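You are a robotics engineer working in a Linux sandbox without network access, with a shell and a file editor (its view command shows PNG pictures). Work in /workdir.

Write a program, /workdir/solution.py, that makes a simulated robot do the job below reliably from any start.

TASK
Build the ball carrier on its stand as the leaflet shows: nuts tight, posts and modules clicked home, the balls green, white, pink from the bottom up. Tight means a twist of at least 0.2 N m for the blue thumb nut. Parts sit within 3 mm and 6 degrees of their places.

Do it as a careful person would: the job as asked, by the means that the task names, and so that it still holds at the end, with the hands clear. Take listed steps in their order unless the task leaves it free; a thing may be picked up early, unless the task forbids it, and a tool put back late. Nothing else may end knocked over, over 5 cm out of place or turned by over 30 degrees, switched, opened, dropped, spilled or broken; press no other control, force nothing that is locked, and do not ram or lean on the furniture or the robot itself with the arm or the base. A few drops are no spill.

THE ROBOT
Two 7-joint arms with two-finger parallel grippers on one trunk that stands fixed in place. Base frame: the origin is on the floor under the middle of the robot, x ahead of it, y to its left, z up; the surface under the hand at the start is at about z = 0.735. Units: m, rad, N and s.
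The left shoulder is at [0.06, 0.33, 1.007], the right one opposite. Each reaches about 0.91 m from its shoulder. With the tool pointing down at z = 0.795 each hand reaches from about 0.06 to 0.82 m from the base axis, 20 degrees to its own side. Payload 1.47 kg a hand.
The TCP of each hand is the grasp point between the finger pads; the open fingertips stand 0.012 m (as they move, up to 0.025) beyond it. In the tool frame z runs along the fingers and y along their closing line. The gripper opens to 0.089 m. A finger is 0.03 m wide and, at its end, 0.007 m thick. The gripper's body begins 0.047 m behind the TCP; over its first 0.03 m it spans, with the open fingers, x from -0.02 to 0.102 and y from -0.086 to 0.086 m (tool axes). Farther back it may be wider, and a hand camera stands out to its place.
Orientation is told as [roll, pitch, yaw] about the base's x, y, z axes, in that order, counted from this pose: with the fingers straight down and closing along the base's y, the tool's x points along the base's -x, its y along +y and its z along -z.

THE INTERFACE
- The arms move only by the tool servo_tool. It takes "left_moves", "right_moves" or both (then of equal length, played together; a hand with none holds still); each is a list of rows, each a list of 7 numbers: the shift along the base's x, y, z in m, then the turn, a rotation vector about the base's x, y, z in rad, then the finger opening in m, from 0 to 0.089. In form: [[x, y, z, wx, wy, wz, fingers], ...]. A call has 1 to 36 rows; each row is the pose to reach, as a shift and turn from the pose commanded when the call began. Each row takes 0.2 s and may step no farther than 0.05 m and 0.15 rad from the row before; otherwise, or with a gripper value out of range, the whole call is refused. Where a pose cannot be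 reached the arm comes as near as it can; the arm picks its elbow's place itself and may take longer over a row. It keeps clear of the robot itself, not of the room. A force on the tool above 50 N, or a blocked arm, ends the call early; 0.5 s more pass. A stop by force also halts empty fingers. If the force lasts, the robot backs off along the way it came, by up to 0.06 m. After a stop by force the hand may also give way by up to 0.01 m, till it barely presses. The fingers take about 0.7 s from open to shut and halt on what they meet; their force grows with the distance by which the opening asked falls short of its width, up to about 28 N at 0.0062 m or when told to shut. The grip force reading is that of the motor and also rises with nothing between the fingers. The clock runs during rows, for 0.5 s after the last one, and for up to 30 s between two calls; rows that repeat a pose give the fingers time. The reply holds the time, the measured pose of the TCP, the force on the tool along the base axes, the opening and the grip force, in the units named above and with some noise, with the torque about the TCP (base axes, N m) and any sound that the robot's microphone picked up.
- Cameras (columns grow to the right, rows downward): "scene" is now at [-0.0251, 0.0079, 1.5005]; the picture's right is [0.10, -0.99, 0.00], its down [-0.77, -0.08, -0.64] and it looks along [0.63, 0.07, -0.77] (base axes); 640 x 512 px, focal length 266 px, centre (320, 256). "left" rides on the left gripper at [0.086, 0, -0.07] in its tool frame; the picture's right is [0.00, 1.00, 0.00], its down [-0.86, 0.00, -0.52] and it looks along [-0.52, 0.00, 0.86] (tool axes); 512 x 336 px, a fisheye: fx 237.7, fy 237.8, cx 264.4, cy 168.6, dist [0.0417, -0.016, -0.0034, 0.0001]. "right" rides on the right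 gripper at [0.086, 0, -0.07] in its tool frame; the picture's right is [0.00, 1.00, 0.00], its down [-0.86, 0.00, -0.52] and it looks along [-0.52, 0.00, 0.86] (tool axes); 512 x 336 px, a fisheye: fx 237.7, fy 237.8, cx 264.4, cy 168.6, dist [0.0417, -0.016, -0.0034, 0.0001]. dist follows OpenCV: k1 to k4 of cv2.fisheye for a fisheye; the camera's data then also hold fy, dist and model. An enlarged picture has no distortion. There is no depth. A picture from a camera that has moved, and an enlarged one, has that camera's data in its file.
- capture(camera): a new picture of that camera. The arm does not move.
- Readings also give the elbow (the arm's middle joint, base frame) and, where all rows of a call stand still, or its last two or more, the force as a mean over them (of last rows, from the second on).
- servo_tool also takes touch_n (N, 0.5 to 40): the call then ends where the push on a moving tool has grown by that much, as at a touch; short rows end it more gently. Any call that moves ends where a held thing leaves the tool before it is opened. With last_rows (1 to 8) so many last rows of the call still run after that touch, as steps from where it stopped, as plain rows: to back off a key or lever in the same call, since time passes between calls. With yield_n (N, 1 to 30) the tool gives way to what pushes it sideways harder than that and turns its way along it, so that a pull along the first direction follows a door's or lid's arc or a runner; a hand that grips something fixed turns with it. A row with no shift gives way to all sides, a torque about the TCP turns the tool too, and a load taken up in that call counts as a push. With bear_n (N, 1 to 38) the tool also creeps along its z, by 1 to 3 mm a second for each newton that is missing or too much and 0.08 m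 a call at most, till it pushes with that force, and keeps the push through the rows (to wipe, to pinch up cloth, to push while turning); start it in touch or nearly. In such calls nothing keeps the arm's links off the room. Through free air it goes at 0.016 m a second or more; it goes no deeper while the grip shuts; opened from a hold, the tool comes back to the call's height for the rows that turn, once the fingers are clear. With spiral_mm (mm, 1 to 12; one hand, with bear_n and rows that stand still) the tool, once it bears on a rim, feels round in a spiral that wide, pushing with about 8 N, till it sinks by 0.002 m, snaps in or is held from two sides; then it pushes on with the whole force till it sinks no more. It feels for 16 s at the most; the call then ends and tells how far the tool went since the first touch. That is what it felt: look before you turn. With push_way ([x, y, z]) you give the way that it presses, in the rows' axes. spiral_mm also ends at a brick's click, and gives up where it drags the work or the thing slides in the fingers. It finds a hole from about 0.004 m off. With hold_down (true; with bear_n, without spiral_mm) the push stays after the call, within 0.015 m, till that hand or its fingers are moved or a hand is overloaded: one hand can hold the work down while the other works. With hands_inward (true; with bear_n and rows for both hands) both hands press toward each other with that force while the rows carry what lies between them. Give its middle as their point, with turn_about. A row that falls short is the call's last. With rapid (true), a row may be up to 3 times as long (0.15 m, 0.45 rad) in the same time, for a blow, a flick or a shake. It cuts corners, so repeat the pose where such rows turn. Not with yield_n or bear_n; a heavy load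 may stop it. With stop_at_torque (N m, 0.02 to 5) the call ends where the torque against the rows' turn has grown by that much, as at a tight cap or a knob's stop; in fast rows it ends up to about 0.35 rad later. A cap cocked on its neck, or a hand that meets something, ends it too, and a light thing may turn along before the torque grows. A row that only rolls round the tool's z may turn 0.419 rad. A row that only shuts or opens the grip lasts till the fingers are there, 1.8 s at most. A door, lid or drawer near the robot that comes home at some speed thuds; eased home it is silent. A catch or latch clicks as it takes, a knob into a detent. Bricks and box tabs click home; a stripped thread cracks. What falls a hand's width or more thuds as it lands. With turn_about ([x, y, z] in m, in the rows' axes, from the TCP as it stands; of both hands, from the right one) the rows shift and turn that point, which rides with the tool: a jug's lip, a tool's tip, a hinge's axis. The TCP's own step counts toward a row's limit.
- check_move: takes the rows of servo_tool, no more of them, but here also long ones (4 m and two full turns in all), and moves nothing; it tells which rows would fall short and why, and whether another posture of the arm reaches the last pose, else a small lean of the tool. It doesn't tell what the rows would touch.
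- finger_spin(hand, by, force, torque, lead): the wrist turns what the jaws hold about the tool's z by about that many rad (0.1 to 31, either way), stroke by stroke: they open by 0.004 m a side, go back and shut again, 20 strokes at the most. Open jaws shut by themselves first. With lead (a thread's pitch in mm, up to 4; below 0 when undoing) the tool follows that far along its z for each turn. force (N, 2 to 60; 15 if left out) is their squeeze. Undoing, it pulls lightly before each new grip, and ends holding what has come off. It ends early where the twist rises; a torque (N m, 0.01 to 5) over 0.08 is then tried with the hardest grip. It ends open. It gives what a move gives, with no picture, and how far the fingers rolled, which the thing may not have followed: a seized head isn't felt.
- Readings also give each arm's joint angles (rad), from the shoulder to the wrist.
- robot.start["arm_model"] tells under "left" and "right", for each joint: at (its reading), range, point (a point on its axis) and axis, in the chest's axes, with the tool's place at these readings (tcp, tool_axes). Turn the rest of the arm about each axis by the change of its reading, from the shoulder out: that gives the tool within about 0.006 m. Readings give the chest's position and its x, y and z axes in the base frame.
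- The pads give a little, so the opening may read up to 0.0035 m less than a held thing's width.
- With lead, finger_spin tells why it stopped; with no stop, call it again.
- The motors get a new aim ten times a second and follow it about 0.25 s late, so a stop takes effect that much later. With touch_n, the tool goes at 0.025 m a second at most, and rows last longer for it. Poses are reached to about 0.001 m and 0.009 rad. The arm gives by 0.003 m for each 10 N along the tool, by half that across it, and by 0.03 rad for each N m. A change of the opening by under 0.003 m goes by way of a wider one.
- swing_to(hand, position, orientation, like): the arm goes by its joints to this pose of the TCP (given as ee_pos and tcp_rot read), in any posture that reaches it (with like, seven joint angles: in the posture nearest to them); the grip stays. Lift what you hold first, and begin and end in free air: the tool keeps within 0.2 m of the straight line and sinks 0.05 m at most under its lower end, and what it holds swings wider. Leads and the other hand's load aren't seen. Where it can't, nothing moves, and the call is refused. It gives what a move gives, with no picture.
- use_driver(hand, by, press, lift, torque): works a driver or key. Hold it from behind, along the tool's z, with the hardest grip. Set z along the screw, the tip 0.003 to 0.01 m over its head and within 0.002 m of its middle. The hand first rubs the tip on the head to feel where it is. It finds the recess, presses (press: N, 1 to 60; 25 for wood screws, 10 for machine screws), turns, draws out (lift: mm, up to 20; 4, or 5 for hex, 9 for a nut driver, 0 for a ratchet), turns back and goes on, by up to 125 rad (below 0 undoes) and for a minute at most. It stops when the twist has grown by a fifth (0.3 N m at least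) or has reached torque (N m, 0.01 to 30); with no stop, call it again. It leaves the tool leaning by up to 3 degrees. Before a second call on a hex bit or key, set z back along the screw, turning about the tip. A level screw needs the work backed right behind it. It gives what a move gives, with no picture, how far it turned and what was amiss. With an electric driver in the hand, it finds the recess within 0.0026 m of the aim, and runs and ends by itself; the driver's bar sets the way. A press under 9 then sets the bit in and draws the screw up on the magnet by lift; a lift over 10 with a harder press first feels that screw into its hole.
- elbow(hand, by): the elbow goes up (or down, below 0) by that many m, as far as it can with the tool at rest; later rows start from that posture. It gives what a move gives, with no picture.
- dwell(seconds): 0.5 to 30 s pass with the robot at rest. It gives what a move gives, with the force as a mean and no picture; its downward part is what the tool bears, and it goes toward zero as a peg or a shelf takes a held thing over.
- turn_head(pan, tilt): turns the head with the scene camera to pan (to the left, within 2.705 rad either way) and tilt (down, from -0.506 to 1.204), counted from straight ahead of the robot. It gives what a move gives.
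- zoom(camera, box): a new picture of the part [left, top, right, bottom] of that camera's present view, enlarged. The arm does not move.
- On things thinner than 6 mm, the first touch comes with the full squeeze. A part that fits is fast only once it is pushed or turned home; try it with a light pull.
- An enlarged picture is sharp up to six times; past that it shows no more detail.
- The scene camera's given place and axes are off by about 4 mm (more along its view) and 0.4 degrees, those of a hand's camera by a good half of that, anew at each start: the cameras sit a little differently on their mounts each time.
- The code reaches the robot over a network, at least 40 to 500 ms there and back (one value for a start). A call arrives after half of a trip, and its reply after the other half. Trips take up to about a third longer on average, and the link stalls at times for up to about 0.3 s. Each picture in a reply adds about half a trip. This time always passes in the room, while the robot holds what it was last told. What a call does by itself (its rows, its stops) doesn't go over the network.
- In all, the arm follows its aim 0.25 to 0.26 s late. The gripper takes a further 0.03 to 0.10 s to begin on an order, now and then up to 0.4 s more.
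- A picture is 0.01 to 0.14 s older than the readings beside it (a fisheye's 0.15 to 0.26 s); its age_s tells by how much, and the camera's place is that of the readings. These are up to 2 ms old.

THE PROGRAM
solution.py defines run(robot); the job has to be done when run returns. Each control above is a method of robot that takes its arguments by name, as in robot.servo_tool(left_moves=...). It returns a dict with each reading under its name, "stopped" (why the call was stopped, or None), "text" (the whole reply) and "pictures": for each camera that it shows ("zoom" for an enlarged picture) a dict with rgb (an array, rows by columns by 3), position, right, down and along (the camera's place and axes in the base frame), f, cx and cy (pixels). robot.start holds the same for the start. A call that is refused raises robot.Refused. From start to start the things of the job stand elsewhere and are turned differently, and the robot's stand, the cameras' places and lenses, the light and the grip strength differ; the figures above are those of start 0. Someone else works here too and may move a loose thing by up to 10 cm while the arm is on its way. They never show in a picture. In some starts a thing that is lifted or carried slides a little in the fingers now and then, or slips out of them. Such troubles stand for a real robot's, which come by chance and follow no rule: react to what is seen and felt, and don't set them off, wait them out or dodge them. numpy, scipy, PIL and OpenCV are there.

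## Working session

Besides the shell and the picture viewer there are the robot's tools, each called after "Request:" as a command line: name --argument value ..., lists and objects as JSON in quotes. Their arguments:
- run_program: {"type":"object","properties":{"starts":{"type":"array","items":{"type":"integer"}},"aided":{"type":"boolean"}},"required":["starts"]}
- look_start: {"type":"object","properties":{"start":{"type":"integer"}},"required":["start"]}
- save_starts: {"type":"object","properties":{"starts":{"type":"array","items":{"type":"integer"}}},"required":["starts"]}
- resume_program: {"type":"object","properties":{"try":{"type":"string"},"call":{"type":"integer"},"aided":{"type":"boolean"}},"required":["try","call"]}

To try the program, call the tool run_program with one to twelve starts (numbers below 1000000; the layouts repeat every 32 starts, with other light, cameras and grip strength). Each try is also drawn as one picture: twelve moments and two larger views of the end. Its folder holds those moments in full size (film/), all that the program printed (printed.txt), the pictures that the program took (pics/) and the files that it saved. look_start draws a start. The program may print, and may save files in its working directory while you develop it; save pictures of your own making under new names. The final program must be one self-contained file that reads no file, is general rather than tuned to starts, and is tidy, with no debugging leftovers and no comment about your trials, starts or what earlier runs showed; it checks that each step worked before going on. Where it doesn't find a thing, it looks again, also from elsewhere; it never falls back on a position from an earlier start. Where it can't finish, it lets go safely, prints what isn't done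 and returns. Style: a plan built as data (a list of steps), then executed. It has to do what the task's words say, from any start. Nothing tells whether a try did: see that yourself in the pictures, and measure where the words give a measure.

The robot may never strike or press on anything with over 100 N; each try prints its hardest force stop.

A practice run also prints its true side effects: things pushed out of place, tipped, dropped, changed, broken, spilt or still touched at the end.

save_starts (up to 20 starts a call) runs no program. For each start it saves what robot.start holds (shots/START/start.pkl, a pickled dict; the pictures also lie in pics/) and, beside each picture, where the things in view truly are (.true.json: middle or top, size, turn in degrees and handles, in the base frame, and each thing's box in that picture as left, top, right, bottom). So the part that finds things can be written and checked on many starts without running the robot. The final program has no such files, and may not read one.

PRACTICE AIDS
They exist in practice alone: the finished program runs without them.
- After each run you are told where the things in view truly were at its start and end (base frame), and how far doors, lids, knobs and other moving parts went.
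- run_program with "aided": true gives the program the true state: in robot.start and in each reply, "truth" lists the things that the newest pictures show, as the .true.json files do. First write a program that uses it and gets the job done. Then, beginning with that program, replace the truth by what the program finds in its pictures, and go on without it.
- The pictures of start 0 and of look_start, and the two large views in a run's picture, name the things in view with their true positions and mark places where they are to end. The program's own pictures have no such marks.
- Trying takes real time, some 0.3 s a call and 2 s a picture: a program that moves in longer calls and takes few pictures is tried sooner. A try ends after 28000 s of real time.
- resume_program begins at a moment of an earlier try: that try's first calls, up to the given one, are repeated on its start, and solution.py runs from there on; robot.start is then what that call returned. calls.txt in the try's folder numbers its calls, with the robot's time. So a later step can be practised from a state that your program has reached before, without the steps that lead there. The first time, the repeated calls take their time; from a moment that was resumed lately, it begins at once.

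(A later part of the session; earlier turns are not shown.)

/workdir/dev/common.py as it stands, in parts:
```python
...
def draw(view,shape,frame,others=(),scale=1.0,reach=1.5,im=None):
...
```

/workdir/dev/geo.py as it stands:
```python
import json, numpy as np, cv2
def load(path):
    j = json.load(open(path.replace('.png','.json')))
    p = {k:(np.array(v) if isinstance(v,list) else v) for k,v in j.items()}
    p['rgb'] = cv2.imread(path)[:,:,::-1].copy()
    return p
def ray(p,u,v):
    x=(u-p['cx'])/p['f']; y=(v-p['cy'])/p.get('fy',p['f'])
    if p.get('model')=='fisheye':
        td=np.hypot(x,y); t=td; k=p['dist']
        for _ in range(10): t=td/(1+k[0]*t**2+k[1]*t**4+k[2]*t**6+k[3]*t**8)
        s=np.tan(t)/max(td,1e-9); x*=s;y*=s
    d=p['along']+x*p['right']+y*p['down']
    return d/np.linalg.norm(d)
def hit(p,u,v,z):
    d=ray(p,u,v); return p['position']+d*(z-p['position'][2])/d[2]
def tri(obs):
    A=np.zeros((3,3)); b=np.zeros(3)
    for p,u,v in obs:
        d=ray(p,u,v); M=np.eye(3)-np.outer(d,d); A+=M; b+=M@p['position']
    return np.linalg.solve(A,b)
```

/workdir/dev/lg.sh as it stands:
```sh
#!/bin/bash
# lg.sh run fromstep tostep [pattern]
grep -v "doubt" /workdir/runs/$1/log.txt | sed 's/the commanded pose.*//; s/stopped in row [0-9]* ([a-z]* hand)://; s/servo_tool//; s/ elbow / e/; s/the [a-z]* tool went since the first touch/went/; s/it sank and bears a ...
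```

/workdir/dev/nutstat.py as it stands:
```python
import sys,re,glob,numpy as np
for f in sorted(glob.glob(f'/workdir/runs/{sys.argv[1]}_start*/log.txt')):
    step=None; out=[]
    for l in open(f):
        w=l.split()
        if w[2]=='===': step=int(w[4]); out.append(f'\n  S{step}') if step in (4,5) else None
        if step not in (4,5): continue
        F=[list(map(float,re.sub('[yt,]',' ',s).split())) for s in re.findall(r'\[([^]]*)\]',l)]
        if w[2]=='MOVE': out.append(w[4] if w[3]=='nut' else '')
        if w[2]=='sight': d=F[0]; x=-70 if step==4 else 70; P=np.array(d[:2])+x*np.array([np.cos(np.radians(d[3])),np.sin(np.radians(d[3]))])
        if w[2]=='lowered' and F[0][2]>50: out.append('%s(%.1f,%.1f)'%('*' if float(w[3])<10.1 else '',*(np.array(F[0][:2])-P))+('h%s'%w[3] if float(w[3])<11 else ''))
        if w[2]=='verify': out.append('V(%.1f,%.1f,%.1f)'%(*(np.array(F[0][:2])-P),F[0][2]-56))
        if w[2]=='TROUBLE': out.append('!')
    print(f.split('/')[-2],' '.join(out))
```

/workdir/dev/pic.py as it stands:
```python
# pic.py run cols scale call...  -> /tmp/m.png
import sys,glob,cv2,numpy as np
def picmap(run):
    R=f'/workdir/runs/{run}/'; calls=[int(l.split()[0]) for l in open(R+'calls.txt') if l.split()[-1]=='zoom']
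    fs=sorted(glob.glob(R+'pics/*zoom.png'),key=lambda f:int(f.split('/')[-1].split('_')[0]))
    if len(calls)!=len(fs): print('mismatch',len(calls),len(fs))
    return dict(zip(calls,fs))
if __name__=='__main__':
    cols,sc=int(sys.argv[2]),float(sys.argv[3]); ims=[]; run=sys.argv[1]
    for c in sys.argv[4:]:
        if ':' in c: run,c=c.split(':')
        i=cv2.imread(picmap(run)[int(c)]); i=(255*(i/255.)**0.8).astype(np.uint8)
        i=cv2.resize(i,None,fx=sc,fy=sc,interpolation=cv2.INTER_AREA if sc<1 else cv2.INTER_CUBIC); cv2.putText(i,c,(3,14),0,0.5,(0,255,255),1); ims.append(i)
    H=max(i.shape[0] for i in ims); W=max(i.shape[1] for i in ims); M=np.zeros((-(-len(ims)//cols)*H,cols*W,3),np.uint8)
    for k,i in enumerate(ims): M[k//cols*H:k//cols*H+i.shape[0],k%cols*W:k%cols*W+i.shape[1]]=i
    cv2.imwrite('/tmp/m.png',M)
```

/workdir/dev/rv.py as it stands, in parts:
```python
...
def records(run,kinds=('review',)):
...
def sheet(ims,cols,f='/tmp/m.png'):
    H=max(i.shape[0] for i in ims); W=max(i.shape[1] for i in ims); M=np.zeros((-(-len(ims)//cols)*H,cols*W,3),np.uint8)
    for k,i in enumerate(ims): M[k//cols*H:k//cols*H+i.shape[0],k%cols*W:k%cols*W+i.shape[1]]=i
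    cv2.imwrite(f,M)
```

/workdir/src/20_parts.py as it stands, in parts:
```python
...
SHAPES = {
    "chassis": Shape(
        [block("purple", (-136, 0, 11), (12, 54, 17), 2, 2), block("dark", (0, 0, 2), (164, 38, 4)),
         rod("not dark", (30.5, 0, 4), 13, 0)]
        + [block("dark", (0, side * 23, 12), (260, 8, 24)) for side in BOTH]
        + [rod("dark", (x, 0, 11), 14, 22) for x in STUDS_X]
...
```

Request:
run_program --starts '[11,2,5,4,18,6,15,3,7,0,33,41]'

```text
start 11: the program ran to its end; ended at 1863 s after 611 calls; force stops 0; side effects: none; picture: runs/018_start11/film.png
truly, at the start (base frame, m): cart chassis middle [0.521, 0.218, 0.758], turned -93.0 degrees; wheelset middle [0.715, 0.274, 0.765], turned 109.0 degrees; wheelset middle [0.536, 0.442, 0.763], turned -167.0 degrees; cart deck middle [0.513, -0.066, 0.743], turned -90.0 degrees; teal rack frame middle [0.418, 0.104, 0.74], turned -108.0 degrees; purple rack frame middle [0.419, 0.277, 0.74], turned -114.0 degrees; green cargo ball middle [0.624, -0.384, 0.761], turned 39.0 degrees; white cargo ball middle [0.74, -0.267, 0.761], turned 142.0 degrees; pink cargo ball middle [0.507, -0.361, 0.761], turned -163.0 degrees; rack cross middle [0.423, 0.445, 0.747], turned 36.0 degrees; blue thumb nut middle [0.404, -0.205, 0.742], turned 14.0 degrees; blue thumb nut middle [0.683, 0.21, 0.742], turned -130.0 degrees; drive motor middle [0.513, -0.248, 0.752], turned 103.0 degrees; battery block middle [0.612, 0.205, 0.75], turned -134.0 degrees; receiver block middle [0.7, -0.084, 0.746], turned -56.0 degrees; headlamp middle [0.413, -0.031, 0.75], turned -56.0 degrees
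truly, at the end (base frame, m): cart chassis middle [0.623, 0.066, 0.78], turned -89.0 degrees; wheelset middle [0.625, -0.05, 0.773], turned 91.0 degrees; wheelset middle [0.621, 0.169, 0.773], turned -89.0 degrees; cart deck middle [0.623, 0.06, 0.789], turned -90.0 degrees; teal rack frame middle [0.623, 0.08, 0.866], turned 90.0 degrees; purple rack frame middle [0.623, 0.079, 0.948], turned -179.0 degrees; green cargo ball middle [0.623, 0.075, 0.817], turned 172.0 degrees; white cargo ball middle [0.623, 0.082, 0.868], turned -94.0 degrees; pink cargo ball middle [0.623, 0.072, 0.919], turned -30.0 degrees; rack cross middle [0.623, 0.079, 0.965], turned 91.0 degrees; blue thumb nut middle [0.622, 0.13, 0.798], turned -100.0 degrees; blue thumb nut middle [0.624, -0.01, 0.798], turned -132.0 degrees; drive motor middle [0.637, -0.05, 0.808], turned -90.0 degrees; battery block middle [0.623, 0.022, 0.806], turned 91.0 degrees; receiver block middle [0.623, 0.022, 0.826], turned 90.0 degrees; headlamp middle [0.622, 0.18, 0.806], turned -89.0 degrees
all done
calls 611 real 1797 sounds ssssssssttt

start 2: the program ran to its end; ended at 2491 s after 1359 calls; force stops 0; side effects: cart battery is still touched; picture: runs/018_start2/film.png
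truly, at the start (base frame, m): cart chassis middle [0.467, 0.25, 0.758], turned -82.0 degrees; wheelset middle [0.568, 0.331, 0.765], turned 1.0 degrees; wheelset middle [0.645, 0.292, 0.765], turned 178.0 degrees; cart deck middle [0.468, -0.071, 0.743], turned -88.0 degrees; teal rack frame middle [0.356, 0.4, 0.74], turned 98.0 degrees; purple rack frame middle [0.357, 0.174, 0.74], turned -8.0 degrees; green cargo ball middle [0.364, -0.148, 0.761], turned -54.0 degrees; white cargo ball middle [0.563, -0.108, 0.769], turned 90.0 degrees; pink cargo ball middle [0.376, -0.254, 0.761], turned 45.0 degrees; rack cross middle [0.462, 0.498, 0.747], turned 42.0 degrees; blue thumb nut middle [0.633, -0.078, 0.742], turned -78.0 degrees; blue thumb nut middle [0.659, 0.1, 0.742], turned 76.0 degrees; drive motor middle [0.504, -0.328, 0.752], turned -100.0 degrees; battery block middle [0.363, -0.033, 0.75], turned 15.0 degrees; receiver block middle [0.649, 0.012, 0.746], turned 60.0 degrees; headlamp middle [0.738, -0.323, 0.75], turned 7.0 degrees
truly, at the end (base frame, m): cart chassis middle [0.573, 0.116, 0.78], turned -90.0 degrees; wheelset middle [0.572, 0.219, 0.773], turned 90.0 degrees; wheelset middle [0.574, 0.0, 0.773], turned 90.0 degrees; cart deck middle [0.573, 0.11, 0.789], turned -89.0 degrees; teal rack frame middle [0.356, 0.4, 0.74], turned 98.0 degrees; purple rack frame middle [0.357, 0.174, 0.74], turned -8.0 degrees; green cargo ball middle [0.364, -0.148, 0.761], turned -54.0 degrees; white cargo ball middle [0.563, -0.108, 0.769], turned 90.0 degrees; pink cargo ball middle [0.376, -0.254, 0.761], turned 45.0 degrees; rack cross middle [0.462, 0.498, 0.747], turned 42.0 degrees; blue thumb nut middle [0.633, -0.078, 0.742], turned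 -78.0 degrees; blue thumb nut middle [0.616, 0.034, 0.744], turned 179.0 degrees; drive motor middle [0.505, -0.329, 0.752], turned -100.0 degrees; battery block middle [0.574, 0.062, 0.83], turned 91.0 degrees; receiver block middle [0.353, 0.06, 0.746], turned -179.0 degrees; headlamp middle [0.41, -0.058, 0.75], turned -5.0 degrees
skipped 4 the nut is nowhere to be seen
skipped 5 the jaws did not close on the nut
skipped 6 the headlamp did not go home
skipped 7 the motor did not go home
stopped at 8 the battery did not go home
calls 1359 real 2385 sounds t

start 5: the program ran to its end; ended at 1712 s after 670 calls; force stops 0; side effects: none; picture: runs/018_start5/film.png
truly, at the start (base frame, m): cart chassis middle [0.435, 0.171, 0.758], turned -89.0 degrees; wheelset middle [0.583, 0.337, 0.765], turned -90.0 degrees; wheelset middle [0.614, 0.116, 0.763], turned -6.0 degrees; cart deck middle [0.428, -0.15, 0.743], turned -92.0 degrees; teal rack frame middle [0.349, 0.078, 0.74], turned 93.0 degrees; purple rack frame middle [0.325, 0.189, 0.74], turned 58.0 degrees; green cargo ball middle [0.547, -0.452, 0.761], turned -167.0 degrees; white cargo ball middle [0.315, -0.344, 0.761], turned -27.0 degrees; pink cargo ball middle [0.557, -0.088, 0.761], turned -71.0 degrees; rack cross middle [0.457, 0.413, 0.747], turned 178.0 degrees; blue thumb nut middle [0.288, -0.215, 0.742], turned 128.0 degrees; blue thumb nut middle [0.585, -0.015, 0.742], turned -120.0 degrees; drive motor middle [0.418, -0.37, 0.752], turned 71.0 degrees; battery block middle [0.309, -0.005, 0.75], turned 11.0 degrees; receiver block middle [0.383, -0.433, 0.746], turned 92.0 degrees; headlamp middle [0.728, -0.265, 0.75], turned 69.0 degrees
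truly, at the end (base frame, m): cart chassis middle [0.523, 0.016, 0.78], turned -90.0 degrees; wheelset middle [0.524, -0.1, 0.773], turned -90.0 degrees; wheelset middle [0.522, 0.12, 0.773], turned 91.0 degrees; cart deck middle [0.523, 0.01, 0.789], turned -89.0 degrees; teal rack frame middle [0.522, 0.031, 0.866], turned 1.0 degrees; purple rack frame middle [0.523, 0.03, 0.948], turned 91.0 degrees; green cargo ball middle [0.525, 0.033, 0.817], turned 58.0 degrees; white cargo ball middle [0.522, 0.033, 0.869], turned 3.0 degrees; pink cargo ball middle [0.523, 0.023, 0.92], turned 155.0 degrees; rack cross middle [0.523, 0.03, 0.965], turned -180.0 degrees; blue thumb nut middle [0.524, -0.06, 0.798], turned 14.0 degrees; blue thumb nut middle [0.523, 0.08, 0.798], turned 92.0 degrees; drive motor middle [0.538, -0.1, 0.808], turned -89.0 degrees; battery block middle [0.523, -0.028, 0.806], turned -89.0 degrees; receiver block middle [0.523, -0.028, 0.826], turned -89.0 degrees; headlamp middle [0.521, 0.13, 0.806], turned -89.0 degrees
all done
calls 670 real 1619 sounds sssssssstt

start 4: the program ran to its end; ended at 1732 s after 600 calls; force stops 0; side effects: none; picture: runs/018_start4/film.png
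truly, at the start (base frame, m): cart chassis middle [0.54, 0.443, 0.758], turned 92.0 degrees; wheelset middle [0.739, 0.5, 0.763], turned 34.0 degrees; wheelset middle [0.713, 0.268, 0.763], turned 107.0 degrees; cart deck middle [0.524, 0.044, 0.743], turned -90.0 degrees; teal rack frame middle [0.41, 0.144, 0.74], turned -22.0 degrees; purple rack frame middle [0.452, 0.347, 0.74], turned -97.0 degrees; green cargo ball middle [0.49, -0.233, 0.761], turned -159.0 degrees; white cargo ball middle [0.868, -0.125, 0.761], turned 115.0 degrees; pink cargo ball middle [0.766, 0.002, 0.761], turned 86.0 degrees; rack cross middle [0.437, 0.484, 0.747], turned -39.0 degrees; blue thumb nut middle [0.691, 0.165, 0.742], turned -149.0 degrees; blue thumb nut middle [0.36, 0.349, 0.742], turned -160.0 degrees; drive motor middle [0.778, -0.258, 0.752], turned 82.0 degrees; battery block middle [0.431, -0.016, 0.75], turned -115.0 degrees; receiver block middle [0.738, -0.048, 0.746], turned -180.0 degrees; headlamp middle [0.416, -0.086, 0.75], turned -114.0 degrees
truly, at the end (base frame, m): cart chassis middle [0.623, 0.166, 0.78], turned -90.0 degrees; wheelset middle [0.622, 0.05, 0.773], turned 90.0 degrees; wheelset middle [0.622, 0.269, 0.773], turned 90.0 degrees; cart deck middle [0.622, 0.159, 0.789], turned -90.0 degrees; teal rack frame middle [0.622, 0.18, 0.866], turned -180.0 degrees; purple rack frame middle [0.622, 0.179, 0.948], turned 0.0 degrees; green cargo ball middle [0.625, 0.178, 0.817], turned 111.0 degrees; white cargo ball middle [0.62, 0.181, 0.869], turned -98.0 degrees; pink cargo ball middle [0.624, 0.174, 0.92], turned 163.0 degrees; rack cross middle [0.622, 0.179, 0.965], turned 0.0 degrees; blue thumb nut middle [0.622, 0.23, 0.798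], turned -68.0 degrees; blue thumb nut middle [0.623, 0.09, 0.798], turned 29.0 degrees; drive motor middle [0.636, 0.05, 0.808], turned -90.0 degrees; battery block middle [0.622, 0.121, 0.806], turned 90.0 degrees; receiver block middle [0.738, -0.048, 0.746], turned -180.0 degrees; headlamp middle [0.622, 0.279, 0.806], turned -90.0 degrees
skipped 9 no hand can bring the receiver
all done
calls 600 real 1607 sounds ssssssst

start 18: the program ran to its end; ended at 1676 s after 786 calls; force stops 0; side effects: none; picture: runs/018_start18/film.png
truly, at the start (base frame, m): cart chassis middle [0.443, 0.255, 0.758], turned -88.0 degrees; wheelset middle [0.699, 0.503, 0.763], turned -165.0 degrees; wheelset middle [0.629, 0.309, 0.763], turned -36.0 degrees; cart deck middle [0.411, -0.039, 0.743], turned -90.0 degrees; teal rack frame middle [0.314, 0.125, 0.74], turned -159.0 degrees; purple rack frame middle [0.335, 0.317, 0.74], turned -117.0 degrees; green cargo ball middle [0.455, -0.278, 0.761], turned -55.0 degrees; white cargo ball middle [0.681, -0.294, 0.761], turned 106.0 degrees; pink cargo ball middle [0.75, -0.162, 0.761], turned -147.0 degrees; rack cross middle [0.403, 0.467, 0.747], turned -134.0 degrees; blue thumb nut middle [0.332, -0.055, 0.742], turned -75.0 degrees; blue thumb nut middle [0.31, 0.023, 0.742], turned -7.0 degrees; drive motor middle [0.602, -0.059, 0.752], turned -98.0 degrees; battery block middle [0.36, -0.263, 0.75], turned 136.0 degrees; receiver block middle [0.329, -0.134, 0.746], turned -68.0 degrees; headlamp middle [0.617, 0.048, 0.75], turned -149.0 degrees
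truly, at the end (base frame, m): cart chassis middle [0.523, 0.116, 0.78], turned -90.0 degrees; wheelset middle [0.521, 0.219, 0.773], turned -90.0 degrees; wheelset middle [0.525, 0.0, 0.773], turned -90.0 degrees; cart deck middle [0.522, 0.11, 0.789], turned -90.0 degrees; teal rack frame middle [0.314, 0.125, 0.74], turned -159.0 degrees; purple rack frame middle [0.335, 0.317, 0.74], turned -117.0 degrees; green cargo ball middle [0.455, -0.278, 0.761], turned -55.0 degrees; white cargo ball middle [0.681, -0.294, 0.761], turned 106.0 degrees; pink cargo ball middle [0.75, -0.162, 0.761], turned -147.0 degrees; rack cross middle [0.403, 0.467, 0.747], turned -134.0 degrees; blue thumb nut middle [0.523, 0.18, 0.798], turned 169.0 degrees; blue thumb nut middle [0.524, 0.04, 0.798], turned -117.0 degrees; drive motor middle [0.536, 0.0, 0.808], turned -91.0 degrees; battery block middle [0.523, 0.072, 0.806], turned 90.0 degrees; receiver block middle [0.523, 0.072, 0.826], turned 90.0 degrees; headlamp middle [0.522, 0.23, 0.806], turned -90.0 degrees
stopped at 10 the post is nowhere to be seen
calls 786 real 1713 sounds sssst

start 6: the program ran to its end; ended at 1435 s after 646 calls; force stops 0; side effects: cart high is still touched; picture: runs/018_start6/film.png
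truly, at the start (base frame, m): cart chassis middle [0.587, 0.254, 0.758], turned -86.0 degrees; wheelset middle [0.775, 0.379, 0.765], turned -22.0 degrees; wheelset middle [0.737, 0.24, 0.763], turned -78.0 degrees; cart deck middle [0.576, -0.099, 0.743], turned -90.0 degrees; teal rack frame middle [0.467, 0.113, 0.74], turned -66.0 degrees; purple rack frame middle [0.459, 0.239, 0.74], turned -22.0 degrees; green cargo ball middle [0.804, -0.196, 0.761], turned 59.0 degrees; white cargo ball middle [0.581, -0.396, 0.761], turned 80.0 degrees; pink cargo ball middle [0.748, -0.108, 0.761], turned -59.0 degrees; rack cross middle [0.456, -0.019, 0.747], turned -20.0 degrees; blue thumb nut middle [0.427, 0.316, 0.742], turned -77.0 degrees; blue thumb nut middle [0.448, -0.242, 0.742], turned -145.0 degrees; drive motor middle [0.484, -0.325, 0.752], turned 42.0 degrees; battery block middle [0.572, -0.275, 0.75], turned 143.0 degrees; receiver block middle [0.477, -0.151, 0.746], turned -82.0 degrees; headlamp middle [0.739, 0.004, 0.75], turned -58.0 degrees
truly, at the end (base frame, m): cart chassis middle [0.673, 0.066, 0.78], turned -89.0 degrees; wheelset middle [0.673, -0.05, 0.773], turned -89.0 degrees; wheelset middle [0.672, 0.17, 0.773], turned -88.0 degrees; cart deck middle [0.673, 0.06, 0.789], turned -90.0 degrees; teal rack frame middle [0.673, 0.08, 0.866], turned -179.0 degrees; purple rack frame middle [0.671, 0.077, 0.985], turned 179.0 degrees; green cargo ball middle [0.804, -0.196, 0.761], turned 59.0 degrees; white cargo ball middle [0.581, -0.396, 0.761], turned 80.0 degrees; pink cargo ball middle [0.748, -0.108, 0.761], turned -59.0 degrees; rack cross middle [0.456, -0.019, 0.747], turned -20.0 degrees; blue thumb nut middle [0.674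, -0.01, 0.798], turned -73.0 degrees; blue thumb nut middle [0.672, 0.13, 0.798], turned 100.0 degrees; drive motor middle [0.687, -0.05, 0.808], turned -90.0 degrees; battery block middle [0.673, 0.022, 0.806], turned 90.0 degrees; receiver block middle [0.673, 0.022, 0.826], turned 90.0 degrees; headlamp middle [0.672, 0.18, 0.806], turned -89.0 degrees
stopped at 15 the purple frame did not go home
calls 646 real 1462 sounds ssssssss

start 15: the program ran to its end; ended at 1251 s after 486 calls; force stops 0; side effects: none; picture: runs/018_start15/film.png
truly, at the start (base frame, m): cart chassis middle [0.584, 0.252, 0.758], turned -92.0 degrees; wheelset middle [0.725, 0.544, 0.763], turned -159.0 degrees; wheelset middle [0.708, 0.295, 0.765], turned 46.0 degrees; cart deck middle [0.514, -0.037, 0.743], turned -83.0 degrees; teal rack frame middle [0.459, 0.197, 0.74], turned -86.0 degrees; purple rack frame middle [0.478, 0.322, 0.74], turned 45.0 degrees; green cargo ball middle [0.737, -0.318, 0.761], turned 113.0 degrees; white cargo ball middle [0.594, -0.314, 0.761], turned -167.0 degrees; pink cargo ball middle [0.86, -0.24, 0.761], turned -97.0 degrees; rack cross middle [0.518, 0.502, 0.747], turned -176.0 degrees; blue thumb nut middle [0.782, 0.068, 0.742], turned 98.0 degrees; blue thumb nut middle [0.6, -0.032, 0.742], turned -114.0 degrees; drive motor middle [0.554, -0.226, 0.752], turned -106.0 degrees; battery block middle [0.74, 0.182, 0.75], turned -12.0 degrees; receiver block middle [0.505, -0.313, 0.746], turned -45.0 degrees; headlamp middle [0.437, -0.264, 0.75], turned 24.0 degrees
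truly, at the end (base frame, m): cart chassis middle [0.673, 0.116, 0.78], turned -89.0 degrees; wheelset middle [0.674, 0.001, 0.773], turned -89.0 degrees; wheelset middle [0.673, 0.22, 0.773], turned -89.0 degrees; cart deck middle [0.673, 0.111, 0.789], turned -89.0 degrees; teal rack frame middle [0.459, 0.197, 0.74], turned -86.0 degrees; purple rack frame middle [0.478, 0.322, 0.74], turned 45.0 degrees; green cargo ball middle [0.737, -0.318, 0.761], turned 113.0 degrees; white cargo ball middle [0.594, -0.314, 0.761], turned -167.0 degrees; pink cargo ball middle [0.86, -0.24, 0.761], turned -97.0 degrees; rack cross middle [0.518, 0.502, 0.747], turned -176.0 degrees; blue thumb nut middle [0.674, 0.04, 0.798], turned -168.0 degrees; blue thumb nut middle [0.672, 0.18, 0.798], turned 117.0 degrees; drive motor middle [0.688, 0.001, 0.808], turned -89.0 degrees; battery block middle [0.674, 0.073, 0.806], turned 91.0 degrees; receiver block middle [0.674, 0.073, 0.826], turned 91.0 degrees; headlamp middle [0.671, 0.231, 0.806], turned -90.0 degrees
stopped at 13 no hand can bring the post
calls 486 real 1270 sounds sssssss

start 3: the program ran to its end; ended at 1988 s after 681 calls; force stops 0; side effects: none; picture: runs/018_start3/film.png
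truly, at the start (base frame, m): cart chassis middle [0.426, 0.212, 0.758], turned -95.0 degrees; wheelset middle [0.548, 0.484, 0.763], turned -76.0 degrees; wheelset middle [0.521, 0.194, 0.763], turned 33.0 degrees; cart deck middle [0.428, -0.1, 0.743], turned -92.0 degrees; teal rack frame middle [0.598, 0.093, 0.74], turned 88.0 degrees; purple rack frame middle [0.33, 0.271, 0.74], turned -89.0 degrees; green cargo ball middle [0.429, -0.291, 0.761], turned 163.0 degrees; white cargo ball middle [0.308, -0.121, 0.761], turned -18.0 degrees; pink cargo ball middle [0.347, -0.349, 0.761], turned -17.0 degrees; rack cross middle [0.332, 0.409, 0.747], turned 171.0 degrees; blue thumb nut middle [0.32, 0.122, 0.742], turned 67.0 degrees; blue thumb nut middle [0.34, 0.068, 0.742], turned -45.0 degrees; drive motor middle [0.763, -0.319, 0.752], turned 67.0 degrees; battery block middle [0.583, -0.078, 0.75], turned 32.0 degrees; receiver block middle [0.339, -0.201, 0.746], turned -70.0 degrees; headlamp middle [0.32, 0.013, 0.75], turned -135.0 degrees
truly, at the end (base frame, m): cart chassis middle [0.523, 0.066, 0.78], turned -90.0 degrees; wheelset middle [0.522, 0.17, 0.773], turned -90.0 degrees; wheelset middle [0.525, -0.05, 0.773], turned 90.0 degrees; cart deck middle [0.523, 0.06, 0.789], turned -90.0 degrees; teal rack frame middle [0.522, 0.081, 0.866], turned -180.0 degrees; purple rack frame middle [0.522, 0.08, 0.948], turned -180.0 degrees; green cargo ball middle [0.525, 0.078, 0.817], turned 13.0 degrees; white cargo ball middle [0.521, 0.082, 0.869], turned -110.0 degrees; pink cargo ball middle [0.527, 0.078, 0.92], turned 15.0 degrees; rack cross middle [0.523, 0.08, 0.965], turned 0.0 degrees; blue thumb nut middle [0.523, 0.13, 0.798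], turned -69.0 degrees; blue thumb nut middle [0.523, -0.01, 0.798], turned 159.0 degrees; drive motor middle [0.537, -0.05, 0.808], turned -90.0 degrees; battery block middle [0.523, 0.022, 0.806], turned -90.0 degrees; receiver block middle [0.523, 0.022, 0.826], turned 90.0 degrees; headlamp middle [0.523, 0.18, 0.806], turned -90.0 degrees
skipped 5 the nut is nowhere to be seen
all done
calls 681 real 1901 sounds sssssssst

start 7: the program ran to its end; ended at 1524 s after 613 calls; force stops 0; side effects: none; picture: runs/018_start7/film.png
truly, at the start (base frame, m): cart chassis middle [0.425, 0.183, 0.758], turned -92.0 degrees; wheelset middle [0.631, 0.383, 0.765], turned -96.0 degrees; wheelset middle [0.558, 0.291, 0.767], turned -90.0 degrees; cart deck middle [0.395, -0.135, 0.743], turned -90.0 degrees; teal rack frame middle [0.307, 0.092, 0.74], turned 120.0 degrees; purple rack frame middle [0.317, 0.355, 0.74], turned 175.0 degrees; green cargo ball middle [0.498, -0.273, 0.769], turned 3.0 degrees; white cargo ball middle [0.595, 0.165, 0.761], turned -141.0 degrees; pink cargo ball middle [0.409, -0.383, 0.761], turned 160.0 degrees; rack cross middle [0.425, 0.414, 0.747], turned 44.0 degrees; blue thumb nut middle [0.327, 0.184, 0.742], turned 60.0 degrees; blue thumb nut middle [0.352, 0.277, 0.742], turned -8.0 degrees; drive motor middle [0.66, -0.245, 0.752], turned 28.0 degrees; battery block middle [0.58, -0.071, 0.75], turned 63.0 degrees; receiver block middle [0.307, -0.202, 0.746], turned -174.0 degrees; headlamp middle [0.387, -0.308, 0.75], turned 19.0 degrees
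truly, at the end (base frame, m): cart chassis middle [0.523, 0.066, 0.78], turned -90.0 degrees; wheelset middle [0.523, -0.05, 0.773], turned -89.0 degrees; wheelset middle [0.522, 0.17, 0.773], turned -89.0 degrees; cart deck middle [0.523, 0.059, 0.789], turned -90.0 degrees; teal rack frame middle [0.523, 0.078, 0.866], turned 180.0 degrees; purple rack frame middle [0.523, 0.08, 0.948], turned -90.0 degrees; green cargo ball middle [0.524, 0.081, 0.817], turned -147.0 degrees; white cargo ball middle [0.523, 0.077, 0.869], turned 94.0 degrees; pink cargo ball middle [0.523, 0.087, 0.92], turned 23.0 degrees; rack cross middle [0.523, 0.079, 0.965], turned 0.0 degrees; blue thumb nut middle [0.523, -0.01, 0.798], turned 20.0 degrees; blue thumb nut middle [0.523, 0.13, 0.798], turned -126.0 degrees; drive motor middle [0.536, -0.051, 0.808], turned -90.0 degrees; battery block middle [0.523, 0.021, 0.806], turned -91.0 degrees; receiver block middle [0.523, 0.021, 0.826], turned 90.0 degrees; headlamp middle [0.523, 0.179, 0.806], turned -90.0 degrees
all done
calls 613 real 1518 sounds tsssssssstt

start 0: the program ran to its end; ended at 1686 s after 653 calls; force stops 0; side effects: none; picture: runs/018_start0/film.png
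truly, at the start (base frame, m): cart chassis middle [0.537, 0.263, 0.758], turned -87.0 degrees; wheelset middle [0.432, 0.363, 0.763], turned -1.0 degrees; wheelset middle [0.661, 0.462, 0.765], turned -41.0 degrees; cart deck middle [0.526, -0.042, 0.743], turned -91.0 degrees; teal rack frame middle [0.427, 0.191, 0.74], turned -108.0 degrees; purple rack frame middle [0.673, 0.235, 0.74], turned 140.0 degrees; green cargo ball middle [0.791, -0.236, 0.761], turned -53.0 degrees; white cargo ball middle [0.661, -0.023, 0.761], turned 99.0 degrees; pink cargo ball middle [0.613, -0.305, 0.769], turned 81.0 degrees; rack cross middle [0.534, 0.48, 0.747], turned 64.0 degrees; blue thumb nut middle [0.456, -0.105, 0.742], turned 48.0 degrees; blue thumb nut middle [0.596, -0.012, 0.742], turned 75.0 degrees; drive motor middle [0.508, -0.258, 0.752], turned 173.0 degrees; battery block middle [0.434, -0.02, 0.75], turned 115.0 degrees; receiver block middle [0.401, -0.091, 0.746], turned -175.0 degrees; headlamp middle [0.436, -0.182, 0.75], turned -156.0 degrees
truly, at the end (base frame, m): cart chassis middle [0.623, 0.116, 0.78], turned -89.0 degrees; wheelset middle [0.623, 0.22, 0.773], turned 90.0 degrees; wheelset middle [0.624, 0.0, 0.773], turned -90.0 degrees; cart deck middle [0.623, 0.11, 0.789], turned -90.0 degrees; teal rack frame middle [0.622, 0.131, 0.866], turned 90.0 degrees; purple rack frame middle [0.623, 0.131, 0.948], turned 0.0 degrees; green cargo ball middle [0.625, 0.128, 0.817], turned -40.0 degrees; white cargo ball middle [0.621, 0.132, 0.869], turned 1.0 degrees; pink cargo ball middle [0.615, 0.13, 0.92], turned -155.0 degrees; rack cross middle [0.623, 0.13, 0.965], turned -90.0 degrees; blue thumb nut middle [0.624, 0.04, 0.798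], turned -69.0 degrees; blue thumb nut middle [0.622, 0.18, 0.798], turned -55.0 degrees; drive motor middle [0.637, 0.0, 0.808], turned -90.0 degrees; battery block middle [0.623, 0.072, 0.806], turned -90.0 degrees; receiver block middle [0.623, 0.072, 0.826], turned 90.0 degrees; headlamp middle [0.622, 0.23, 0.806], turned -90.0 degrees
all done
calls 653 real 1617 sounds sssssssstt

start 33: the program ran to its end; ended at 1637 s after 610 calls; force stops 0; side effects: none; picture: runs/018_start33/film.png
truly, at the start (base frame, m): cart chassis middle [0.537, 0.335, 0.758], turned -90.0 degrees; wheelset middle [0.833, 0.584, 0.763], turned -94.0 degrees; wheelset middle [0.679, 0.329, 0.763], turned 70.0 degrees; cart deck middle [0.506, 0.011, 0.743], turned -85.0 degrees; teal rack frame middle [0.432, 0.309, 0.74], turned -98.0 degrees; purple rack frame middle [0.411, 0.409, 0.74], turned -97.0 degrees; green cargo ball middle [0.7, -0.22, 0.761], turned -28.0 degrees; white cargo ball middle [0.722, 0.224, 0.761], turned 31.0 degrees; pink cargo ball middle [0.74, -0.108, 0.761], turned -151.0 degrees; rack cross middle [0.502, 0.538, 0.747], turned -160.0 degrees; blue thumb nut middle [0.403, 0.498, 0.742], turned -117.0 degrees; blue thumb nut middle [0.708, 0.137, 0.742], turned -118.0 degrees; drive motor middle [0.419, -0.196, 0.752], turned 131.0 degrees; battery block middle [0.4, 0.055, 0.75], turned 77.0 degrees; receiver block middle [0.518, -0.171, 0.746], turned -160.0 degrees; headlamp middle [0.552, -0.244, 0.75], turned 67.0 degrees
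truly, at the end (base frame, m): cart chassis middle [0.623, 0.216, 0.78], turned -89.0 degrees; wheelset middle [0.623, 0.1, 0.773], turned -90.0 degrees; wheelset middle [0.621, 0.32, 0.773], turned 91.0 degrees; cart deck middle [0.623, 0.21, 0.789], turned -90.0 degrees; teal rack frame middle [0.623, 0.23, 0.866], turned 1.0 degrees; purple rack frame middle [0.622, 0.23, 0.948], turned 0.0 degrees; green cargo ball middle [0.623, 0.229, 0.817], turned -103.0 degrees; white cargo ball middle [0.722, 0.224, 0.761], turned 31.0 degrees; pink cargo ball middle [0.74, -0.108, 0.761], turned -151.0 degrees; rack cross middle [0.502, 0.538, 0.747], turned -160.0 degrees; blue thumb nut middle [0.624, 0.14, 0.798], turned -132.0 degrees; blue thumb nut middle [0.622, 0.28, 0.798], turned -69.0 degrees; drive motor middle [0.637, 0.1, 0.808], turned -90.0 degrees; battery block middle [0.623, 0.172, 0.806], turned -90.0 degrees; receiver block middle [0.623, 0.172, 0.826], turned 91.0 degrees; headlamp middle [0.622, 0.33, 0.806], turned -89.0 degrees
stopped at 17 no clear way for the hand
calls 610 real 1616 sounds sssssssst

start 41: the program ran to its end; ended at 411 s after 181 calls; force stops 0; side effects: none; picture: runs/018_start41/film.png
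truly, at the start (base frame, m): cart chassis middle [0.45, 0.252, 0.758], turned -95.0 degrees; wheelset middle [0.69, 0.443, 0.763], turned -177.0 degrees; wheelset middle [0.608, 0.341, 0.767], turned -90.0 degrees; cart deck middle [0.475, -0.071, 0.743], turned -92.0 degrees; teal rack frame middle [0.618, 0.217, 0.74], turned 73.0 degrees; purple rack frame middle [0.345, 0.283, 0.74], turned 122.0 degrees; green cargo ball middle [0.634, -0.06, 0.761], turned 169.0 degrees; white cargo ball middle [0.607, -0.357, 0.761], turned 45.0 degrees; pink cargo ball middle [0.662, 0.11, 0.761], turned 41.0 degrees; rack cross middle [0.489, 0.469, 0.747], turned 172.0 degrees; blue thumb nut middle [0.565, -0.005, 0.742], turned -77.0 degrees; blue thumb nut middle [0.352, -0.32, 0.742], turned -86.0 degrees; drive motor middle [0.7, -0.293, 0.752], turned -46.0 degrees; battery block middle [0.38, -0.11, 0.75], turned 123.0 degrees; receiver block middle [0.355, 0.035, 0.746], turned 41.0 degrees; headlamp middle [0.453, -0.281, 0.75], turned 179.0 degrees
truly, at the end (base frame, m): cart chassis middle [0.45, 0.252, 0.758], turned -95.0 degrees; wheelset middle [0.69, 0.443, 0.763], turned -177.0 degrees; wheelset middle [0.608, 0.341, 0.767], turned -90.0 degrees; cart deck middle [0.475, -0.071, 0.743], turned -92.0 degrees; teal rack frame middle [0.618, 0.217, 0.74], turned 73.0 degrees; purple rack frame middle [0.345, 0.283, 0.74], turned 122.0 degrees; green cargo ball middle [0.634, -0.06, 0.761], turned 169.0 degrees; white cargo ball middle [0.607, -0.357, 0.761], turned 45.0 degrees; pink cargo ball middle [0.662, 0.11, 0.761], turned 41.0 degrees; rack cross middle [0.489, 0.469, 0.747], turned 172.0 degrees; blue thumb nut middle [0.498, 0.039, 0.755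], turned 9.0 degrees; blue thumb nut middle [0.352, -0.32, 0.742], turned -86.0 degrees; drive motor middle [0.7, -0.293, 0.752], turned -46.0 degrees; battery block middle [0.38, -0.11, 0.75], turned 123.0 degrees; receiver block middle [0.355, 0.035, 0.746], turned 41.0 degrees; headlamp middle [0.453, -0.281, 0.75], turned 179.0 degrees
stopped at 0 the nut is nowhere to be seen
calls 181 real 477 sounds
```

```bash
cd /workdir && for s in 11 2 5 4 18 6 15 3 7 0 33 41; do echo "== $s"; grep -E "TROUBLE|=== STEP" runs/018_start$s/log.txt | awk '/STEP/{st=$5;next} {n=$1; $1="";$2="";$3=""; m=substr($0,1,75); if(m!=last) printf "\n  S%s #%s %s", st,n,m; else printf " +"; last=m} END{print ""}'; done; python dev/nutstat.py 018
```

```text
== 11

  S3 #149    stopped in row 9 (right hand): the held thing left the tool; the command
  S15 #473    stopped in row 25 (left hand): the held thing left the tool; the command +
== 2

  S4 #168    stopped in row 17 (left hand): the held thing left the tool; the command
  S4 #190    the nut is nowhere to be seen + + + +
  S5 #290    the jaws did not close on the nut + + + + +
  S6 #359    the headlamp lies otherwise than was planned for + +
  S6 #473    the headlamp did not go home
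  S6 #495    the jaws did not close on the headlamp
  S6 #571    the headlamp did not go home
  S7 #656    the motor did not go home + +
  S7 #851    the deck could not be measured
  S7 #936    the motor did not go home +
  S8 #1051    the deck could not be measured
  S8 #1137    the battery did not go home
  S8 #1162    the deck could not be measured
  S8 #1247    the battery did not go home
  S8 #1273    the deck could not be measured
  S8 #1359    the battery did not go home
== 5

  S3 #169    stopped in row 8 (left hand): the held thing left the tool; the commande
  S6 #284    the deck could not be measured
== 4

  S6 #226    the headlamp lies otherwise than was planned for
  S6 #242    the deck could not be measured
  S6 #260    the headlamp lies otherwise than was planned for +
  S9 #365    no hand can bring the receiver + + + + +
== 18

  S6 #231    the deck could not be measured
  S6 #316    the headlamp did not go home
  S6 #341    the deck could not be measured +
  S7 #478    the motor did not go home
  S8 #584    the battery did not go home
  S10 #677    stopped in row 11 (right hand): the held thing left the tool; the comman
  S10 #698    the post is nowhere to be seen + + + +
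== 6

  S6 #245    the deck could not be measured
  S8 #318    the battery is not where it was
  S15 #521    the jaws did not close on the purple frame + + + +
  S15 #646    the purple frame did not go home
== 15

  S0 #49    the wheelset has left the hand
  S6 #262    the deck could not be measured
  S11 #415    the post is not where it was
  S13 #476    no hand can bring the post + + + + +
== 3

  S0 #67    the jaws did not close on the battery
  S5 #258    the nut did not come tight
  S5 #280    the nut is nowhere to be seen + + + +
== 7

  S5 #196    stopped in row 10 (right hand): the held thing left the tool; the comman
  S6 #234    the headlamp lies otherwise than was planned for +
== 0

== 33

  S6 #202    the headlamp lies otherwise than was planned for
  S6 #224    no clear way for the hand
  S6 #242    the headlamp lies otherwise than was planned for
  S6 #292    the deck could not be measured
  S17 #580    no clear way for the hand + + + + +
== 41

  S0 #49    stopped in row 20 (right hand): the held thing left the tool; the comman
  S0 #76    the nut is nowhere to be seen + + + +
018_start0 
  S4 left (0.3,-0.6) *(-1.5,-1.8)h7.60 V(-1.1,0.7,-1.1) 
  S5 left *(0.6,-1.0)h7.42 V(-0.9,0.9,-1.4)
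018_start11 
  S4 left (0.3,0.4) *(0.7,0.4)h7.00 V(0.1,2.3,-2.4) 
  S5 left *(-0.0,0.9)h9.50 *(1.4,-0.3)h7.18 V(1.6,0.3,-2.6)
018_start15 
  S4 left (0.6,-0.9) *(-1.1,-1.0)h6.91 V(-1.0,0.6,-2.1) 
  S5 left left *(0.0,-0.4)h7.61 V(-1.3,1.0,-2.1)
018_start18 
  S4 left *(-0.2,0.2)h7.30 V(0.4,1.8,-1.5) 
  S5 left (0.1,-0.6) *(-0.3,-0.8)h7.50 V(-0.8,1.0,-1.7)
018_start2 
  S4 left ! ! ! ! ! ! 
  S5 left ! right ! left ! right ! left ! right !
018_start3 
  S4 right (0.3,0.0) *(-0.2,-0.6)h7.04 V(1.4,1.9,-2.5) 
  S5 right (0.4,-0.1) *(0.5,-2.1)h7.30 ! ! ! ! ! !
018_start33 
  S4 left *(-0.2,-0.5)h7.31 V(1.5,0.5,-2.1) 
  S5 left (0.1,0.4) *(-2.1,-0.6)h7.58 V(-1.2,-0.7,-3.4)
018_start4 
  S4 left (-0.6,0.3) *(1.4,-0.9)h7.52 V(1.5,1.6,-2.9) 
  S5 left (-0.7,-0.5) *(2.3,-0.8)h7.59 V(-0.7,1.4,-1.3)
018_start41 
018_start5 
  S4 left (0.7,-0.1) *(2.4,-1.6)h7.72 V(2.5,-0.1,-1.4) 
  S5 right left *(-0.6,-0.8)h7.20 V(-0.9,0.9,-1.7)
018_start6 
  S4 left *(0.6,0.0)h7.50 V(-1.6,2.1,-1.7) 
  S5 left (-0.5,0.2) *(0.3,-1.2)h7.51 V(-1.4,1.7,-2.9)
018_start7 
  S4 right (0.0,-0.1) *(-0.9,-0.5)h7.21 V(-0.2,2.1,-1.4) 
  S5 right ! right (-0.3,-0.1) *(-1.1,-0.6)h7.41 V(-2.3,1.7,-1.6)
```

```bash
cd /workdir && for s in 5 4 18 6 15 33; do echo "== $s"; bash dev/lg.sh 018_start$s 6 7 'MOVE|inspect|review|sight|TROUBLE|lowered' | head -9; done
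```

```text
== 5
273 t921 MOVE headlamp right 0 0.00 [728.1 -261.2 -0.0 y69.4] to None
276 t932 inspect headlamp 0.75 [730.9 -261.5 0.0 y69.4] [728.1 -261.2 -0.0 y69.4]
283 t951 review [521.1 127.9 74.9 y-90.3 t-0.1,0.1] kept 0.53 [522.1 127.1 74.9 y-90.0 t-0.1,0.2] slid 0.67 [520.3 129.4 75.7 y-90.3 t4.4,-0.6] 30.20
284 t951 sight deck 0.30 [510.9 11.8 46.0 y-95.2] [522.4 10.2 46.0 y-90.1]
284 t951 TROUBLE the deck could not be measured
289 t965 review [730.7 -261.7 30.1 y69.4 t-0.0,-0.1] kept 0.45 [732.2 -262.6 30.1 y69.6 t0.0,0.1] slid 0.60 [731.4 -265.1 32.6 y70.2 t3.6,0.6] 30.20
292 t972 lowered -0.03 [731.6 -261.6 -0.0 y69.6 t0.0,0.1] (-1.00 -0.80 0.50) (-0.01 -0.01 0.01)
300 t986 MOVE headlamp right 0 0.91 [730.9 -261.5 0.0 y69.4] to None
303 t995 inspect headlamp 0.68 [732.1 -262.4 0.0 y68.5] [730.9 -261.5 0.0 y69.4]
== 4
223 t862 MOVE headlamp left 0 0.00 [413.1 -88.5 -0.0 y67.9] to None
226 t873 inspect headlamp 0.78 [414.7 -90.4 0.0 y-113.7] [413.1 -88.5 -0.0 y67.9]
226 t873 TROUBLE the headlamp lies otherwise than was planned for
232 t884 MOVE headlamp left 0 0.00 [414.7 -90.4 0.0 y-113.7] to None
235 t895 inspect headlamp 0.77 [415.1 -89.5 0.0 y-113.6] [414.7 -90.4 0.0 y-113.7]
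241 t910 review [624.3 275.8 75.4 y-90.5 t-0.1,0.1] kept 0.39 [624.0 275.1 75.4 y-90.3 t-0.1,0.1] slid 0.64 [625.7 277.6 76.3 y-91.1 t4.9,1.9] 29.80
242 t910 sight deck 0.26 [624.6 160.1 46.0 y-89.8] [623.7 160.1 46.0 y-90.4]
242 t910 TROUBLE the deck could not be measured
246 t919 review [414.6 -92.0 29.5 y-113.7 t-0.1,-0.1] kept 0.55 [414.3 -91.8 29.5 y-113.8 t-0.2,-0.1] slid 0.66 [416.6 -89.8 30.6 y-114.8 t5.4,-0.3] 29.80
== 18
179 t673 MOVE headlamp left 0 0.00 [613.3 46.0 -0.0 y-149.6] to None
182 t683 inspect headlamp 0.69 [614.9 46.1 0.0 y-148.9] [613.3 46.0 -0.0 y-149.6]
188 t694 review [524.1 227.1 77.8 y-90.6 t0.0,0.1] kept 0.44 [523.7 226.4 77.9 y-90.7] slid 0.68 [525.7 227.9 78.8 y-92.8 t2.0,2.0] 30.00
189 t694 sight deck 0.61 [523.9 109.6 46.0 y-90.2] [524.0 110.0 46.0 y-90.4]
192 t699 lowered 5.80 [524.3 226.3 61.8 y-90.3 t-0.1,0.1] (-0.80 -0.20 0.10) (0.01 0.01 -0.01)
195 t703 review [523.7 226.2 76.4 y-90.2] kept 0.56 [523.3 226.0 76.4 y-89.8] slid 0.64 [523.1 228.2 77.7 y-89.4 t1.9,-0.1] 30.00
196 t703 sight deck 0.44 [522.7 109.1 46.0 y-90.7] [523.9 109.6 46.0 y-90.2]
199 t708 lowered 6.01 [524.6 225.8 62.0 y-90.8] (0.60 -0.60 -0.10) (0.02 0.01 -0.02)
202 t712 review [524.3 225.0 75.7 y-90.8] kept 0.58 [524.5 225.7 75.7 y-90.5] slid 0.65 [524.4 227.1 75.9 y-91.9 t4.1,0.4] 30.00
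== 6
235 t764 MOVE headlamp left 0 0.00 [553.0 29.6 -0.0 y-90.0] to None
238 t774 inspect headlamp 0.74 [555.6 30.3 0.0 y-90.1] [553.0 29.6 -0.0 y-90.0]
244 t784 review [678.0 177.1 76.8 y-91.3 t-0.1,-0.1] kept 0.33 [678.8 177.7 76.8 y-91.4 t-0.1,-0.0] slid 0.70 [680.6 179.3 77.7 y-93.7 t2.0,2.7] 29.90
245 t784 sight deck 0.22 [672.7 59.1 46.0 y-91.2] [674.9 59.6 46.0 y-91.3]
245 t784 TROUBLE the deck could not be measured
249 t790 review [555.3 29.9 29.2 y-90.1 t0.2,-0.1] kept 0.65 [555.2 30.3 29.1 y-90.0 t0.1,-0.1] slid 0.61 [555.3 30.1 28.5 y-88.5 t2.5,-1.1] 29.90
252 t796 lowered 1.96 [555.6 30.6 1.9 y-90.0 t0.1,-0.1] (0.10 0.00 0.50) (0.01 0.01 0.03)
260 t809 MOVE headlamp left 0 0.00 [555.6 30.3 0.0 y-90.1] to None
263 t818 inspect headlamp 0.79 [552.8 27.6 0.0 y-88.2] [555.6 30.3 0.0 y-90.1]
== 15
251 t818 MOVE headlamp left 0 0.82 [440.5 -261.9 -0.0 y24.0] to None
254 t827 inspect headlamp 0.75 [440.1 -263.1 0.0 y23.8] [440.5 -261.9 -0.0 y24.0]
261 t845 review [673.7 225.5 75.4 y-89.9 t0.0,-0.2] kept 0.65 [674.4 225.7 75.4 y-90.2 t0.0,-0.2] slid 0.47 [673.0 226.0 74.3 y-89.2 t6.9,-0.7] 30.00
262 t845 sight deck 0.32 [673.7 107.8 46.0 y-89.2] [672.8 109.6 46.0 y-90.0]
262 t845 TROUBLE the deck could not be measured
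267 t858 review [440.9 -262.5 29.2 y23.8 t-0.1,-0.1] kept 0.61 [439.2 -262.7 29.2 y23.7 t-0.1,-0.1] slid 0.62 [439.4 -263.0 28.8 y23.3 t-1.1,0.5] 30.00
270 t865 lowered 1.58 [440.2 -263.7 1.6 y23.7 t-0.2,0.0] (-0.30 1.30 0.60) (-0.01 0.01 0.01)
278 t876 MOVE headlamp left 0 0.90 [440.1 -263.1 0.0 y23.8] to None
281 t886 inspect headlamp 0.76 [443.8 -263.9 0.0 y24.3] [440.1 -263.1 0.0 y23.8]
== 33
199 t849 MOVE headlamp left -10 3.82 [551.7 -239.8 -0.0 y67.8] to None
202 t857 inspect headlamp 0.73 [552.5 -241.6 0.0 y-112.0] [551.7 -239.8 -0.0 y67.8]
202 t857 TROUBLE the headlamp lies otherwise than was planned for
208 t866 MOVE headlamp left 10 2.97 [552.5 -241.6 0.0 y-112.0] to None
211 t876 inspect headlamp 0.69 [554.0 -241.6 0.0 y-112.6] [552.5 -241.6 0.0 y-112.0]
217 t889 review [622.2 323.6 77.1 y-90.2 t0.1,0.1] kept 0.24 [622.1 324.8 77.1 y-90.2 t-0.0,0.1] slid 0.48 [622.8 328.2 73.1 y-89.7 t-4.7,16.2] 30.20
218 t889 sight deck 0.76 [621.5 209.3 46.0 y-90.2] [622.6 208.6 46.0 y-90.2]
221 t895 lowered 3.92 [622.0 324.5 59.9 y-90.3 t0.1,0.2] (0.20 0.00 1.00) (-0.01 0.02 0.01)
222 t898 lowered -4.64 [623.5 326.2 51.3 y-90.1 t0.2,-0.3] (0.50 0.90 4.20) (0.04 -0.04 0.04)
```

```bash
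cd /workdir && cat > /tmp/v.py <<'EOF'
exec(open('/workdir/dev/rv.py').read())
ims=[]
for run,n in (('018_start5',284),('018_start4',242),('018_start6',245),('018_start18',189)):
    R=records(run,('review','sight'))
    r=[x for x in R if x['n']==n][0]; q=[x for x in R if x['n']==n-1][0]
    ims.append(draw(r['view'],SHAPES['deck'],r['frames'][1],[(SHAPES['headlamp'],q['frames'][2])],0.75,2))
    ims.append(draw(q['view'],SHAPES['headlamp'],q['frames'][1],[],0.75,2))
sheet(ims,4)
EOF
python /tmp/v.py
```

```text
(no output)
```

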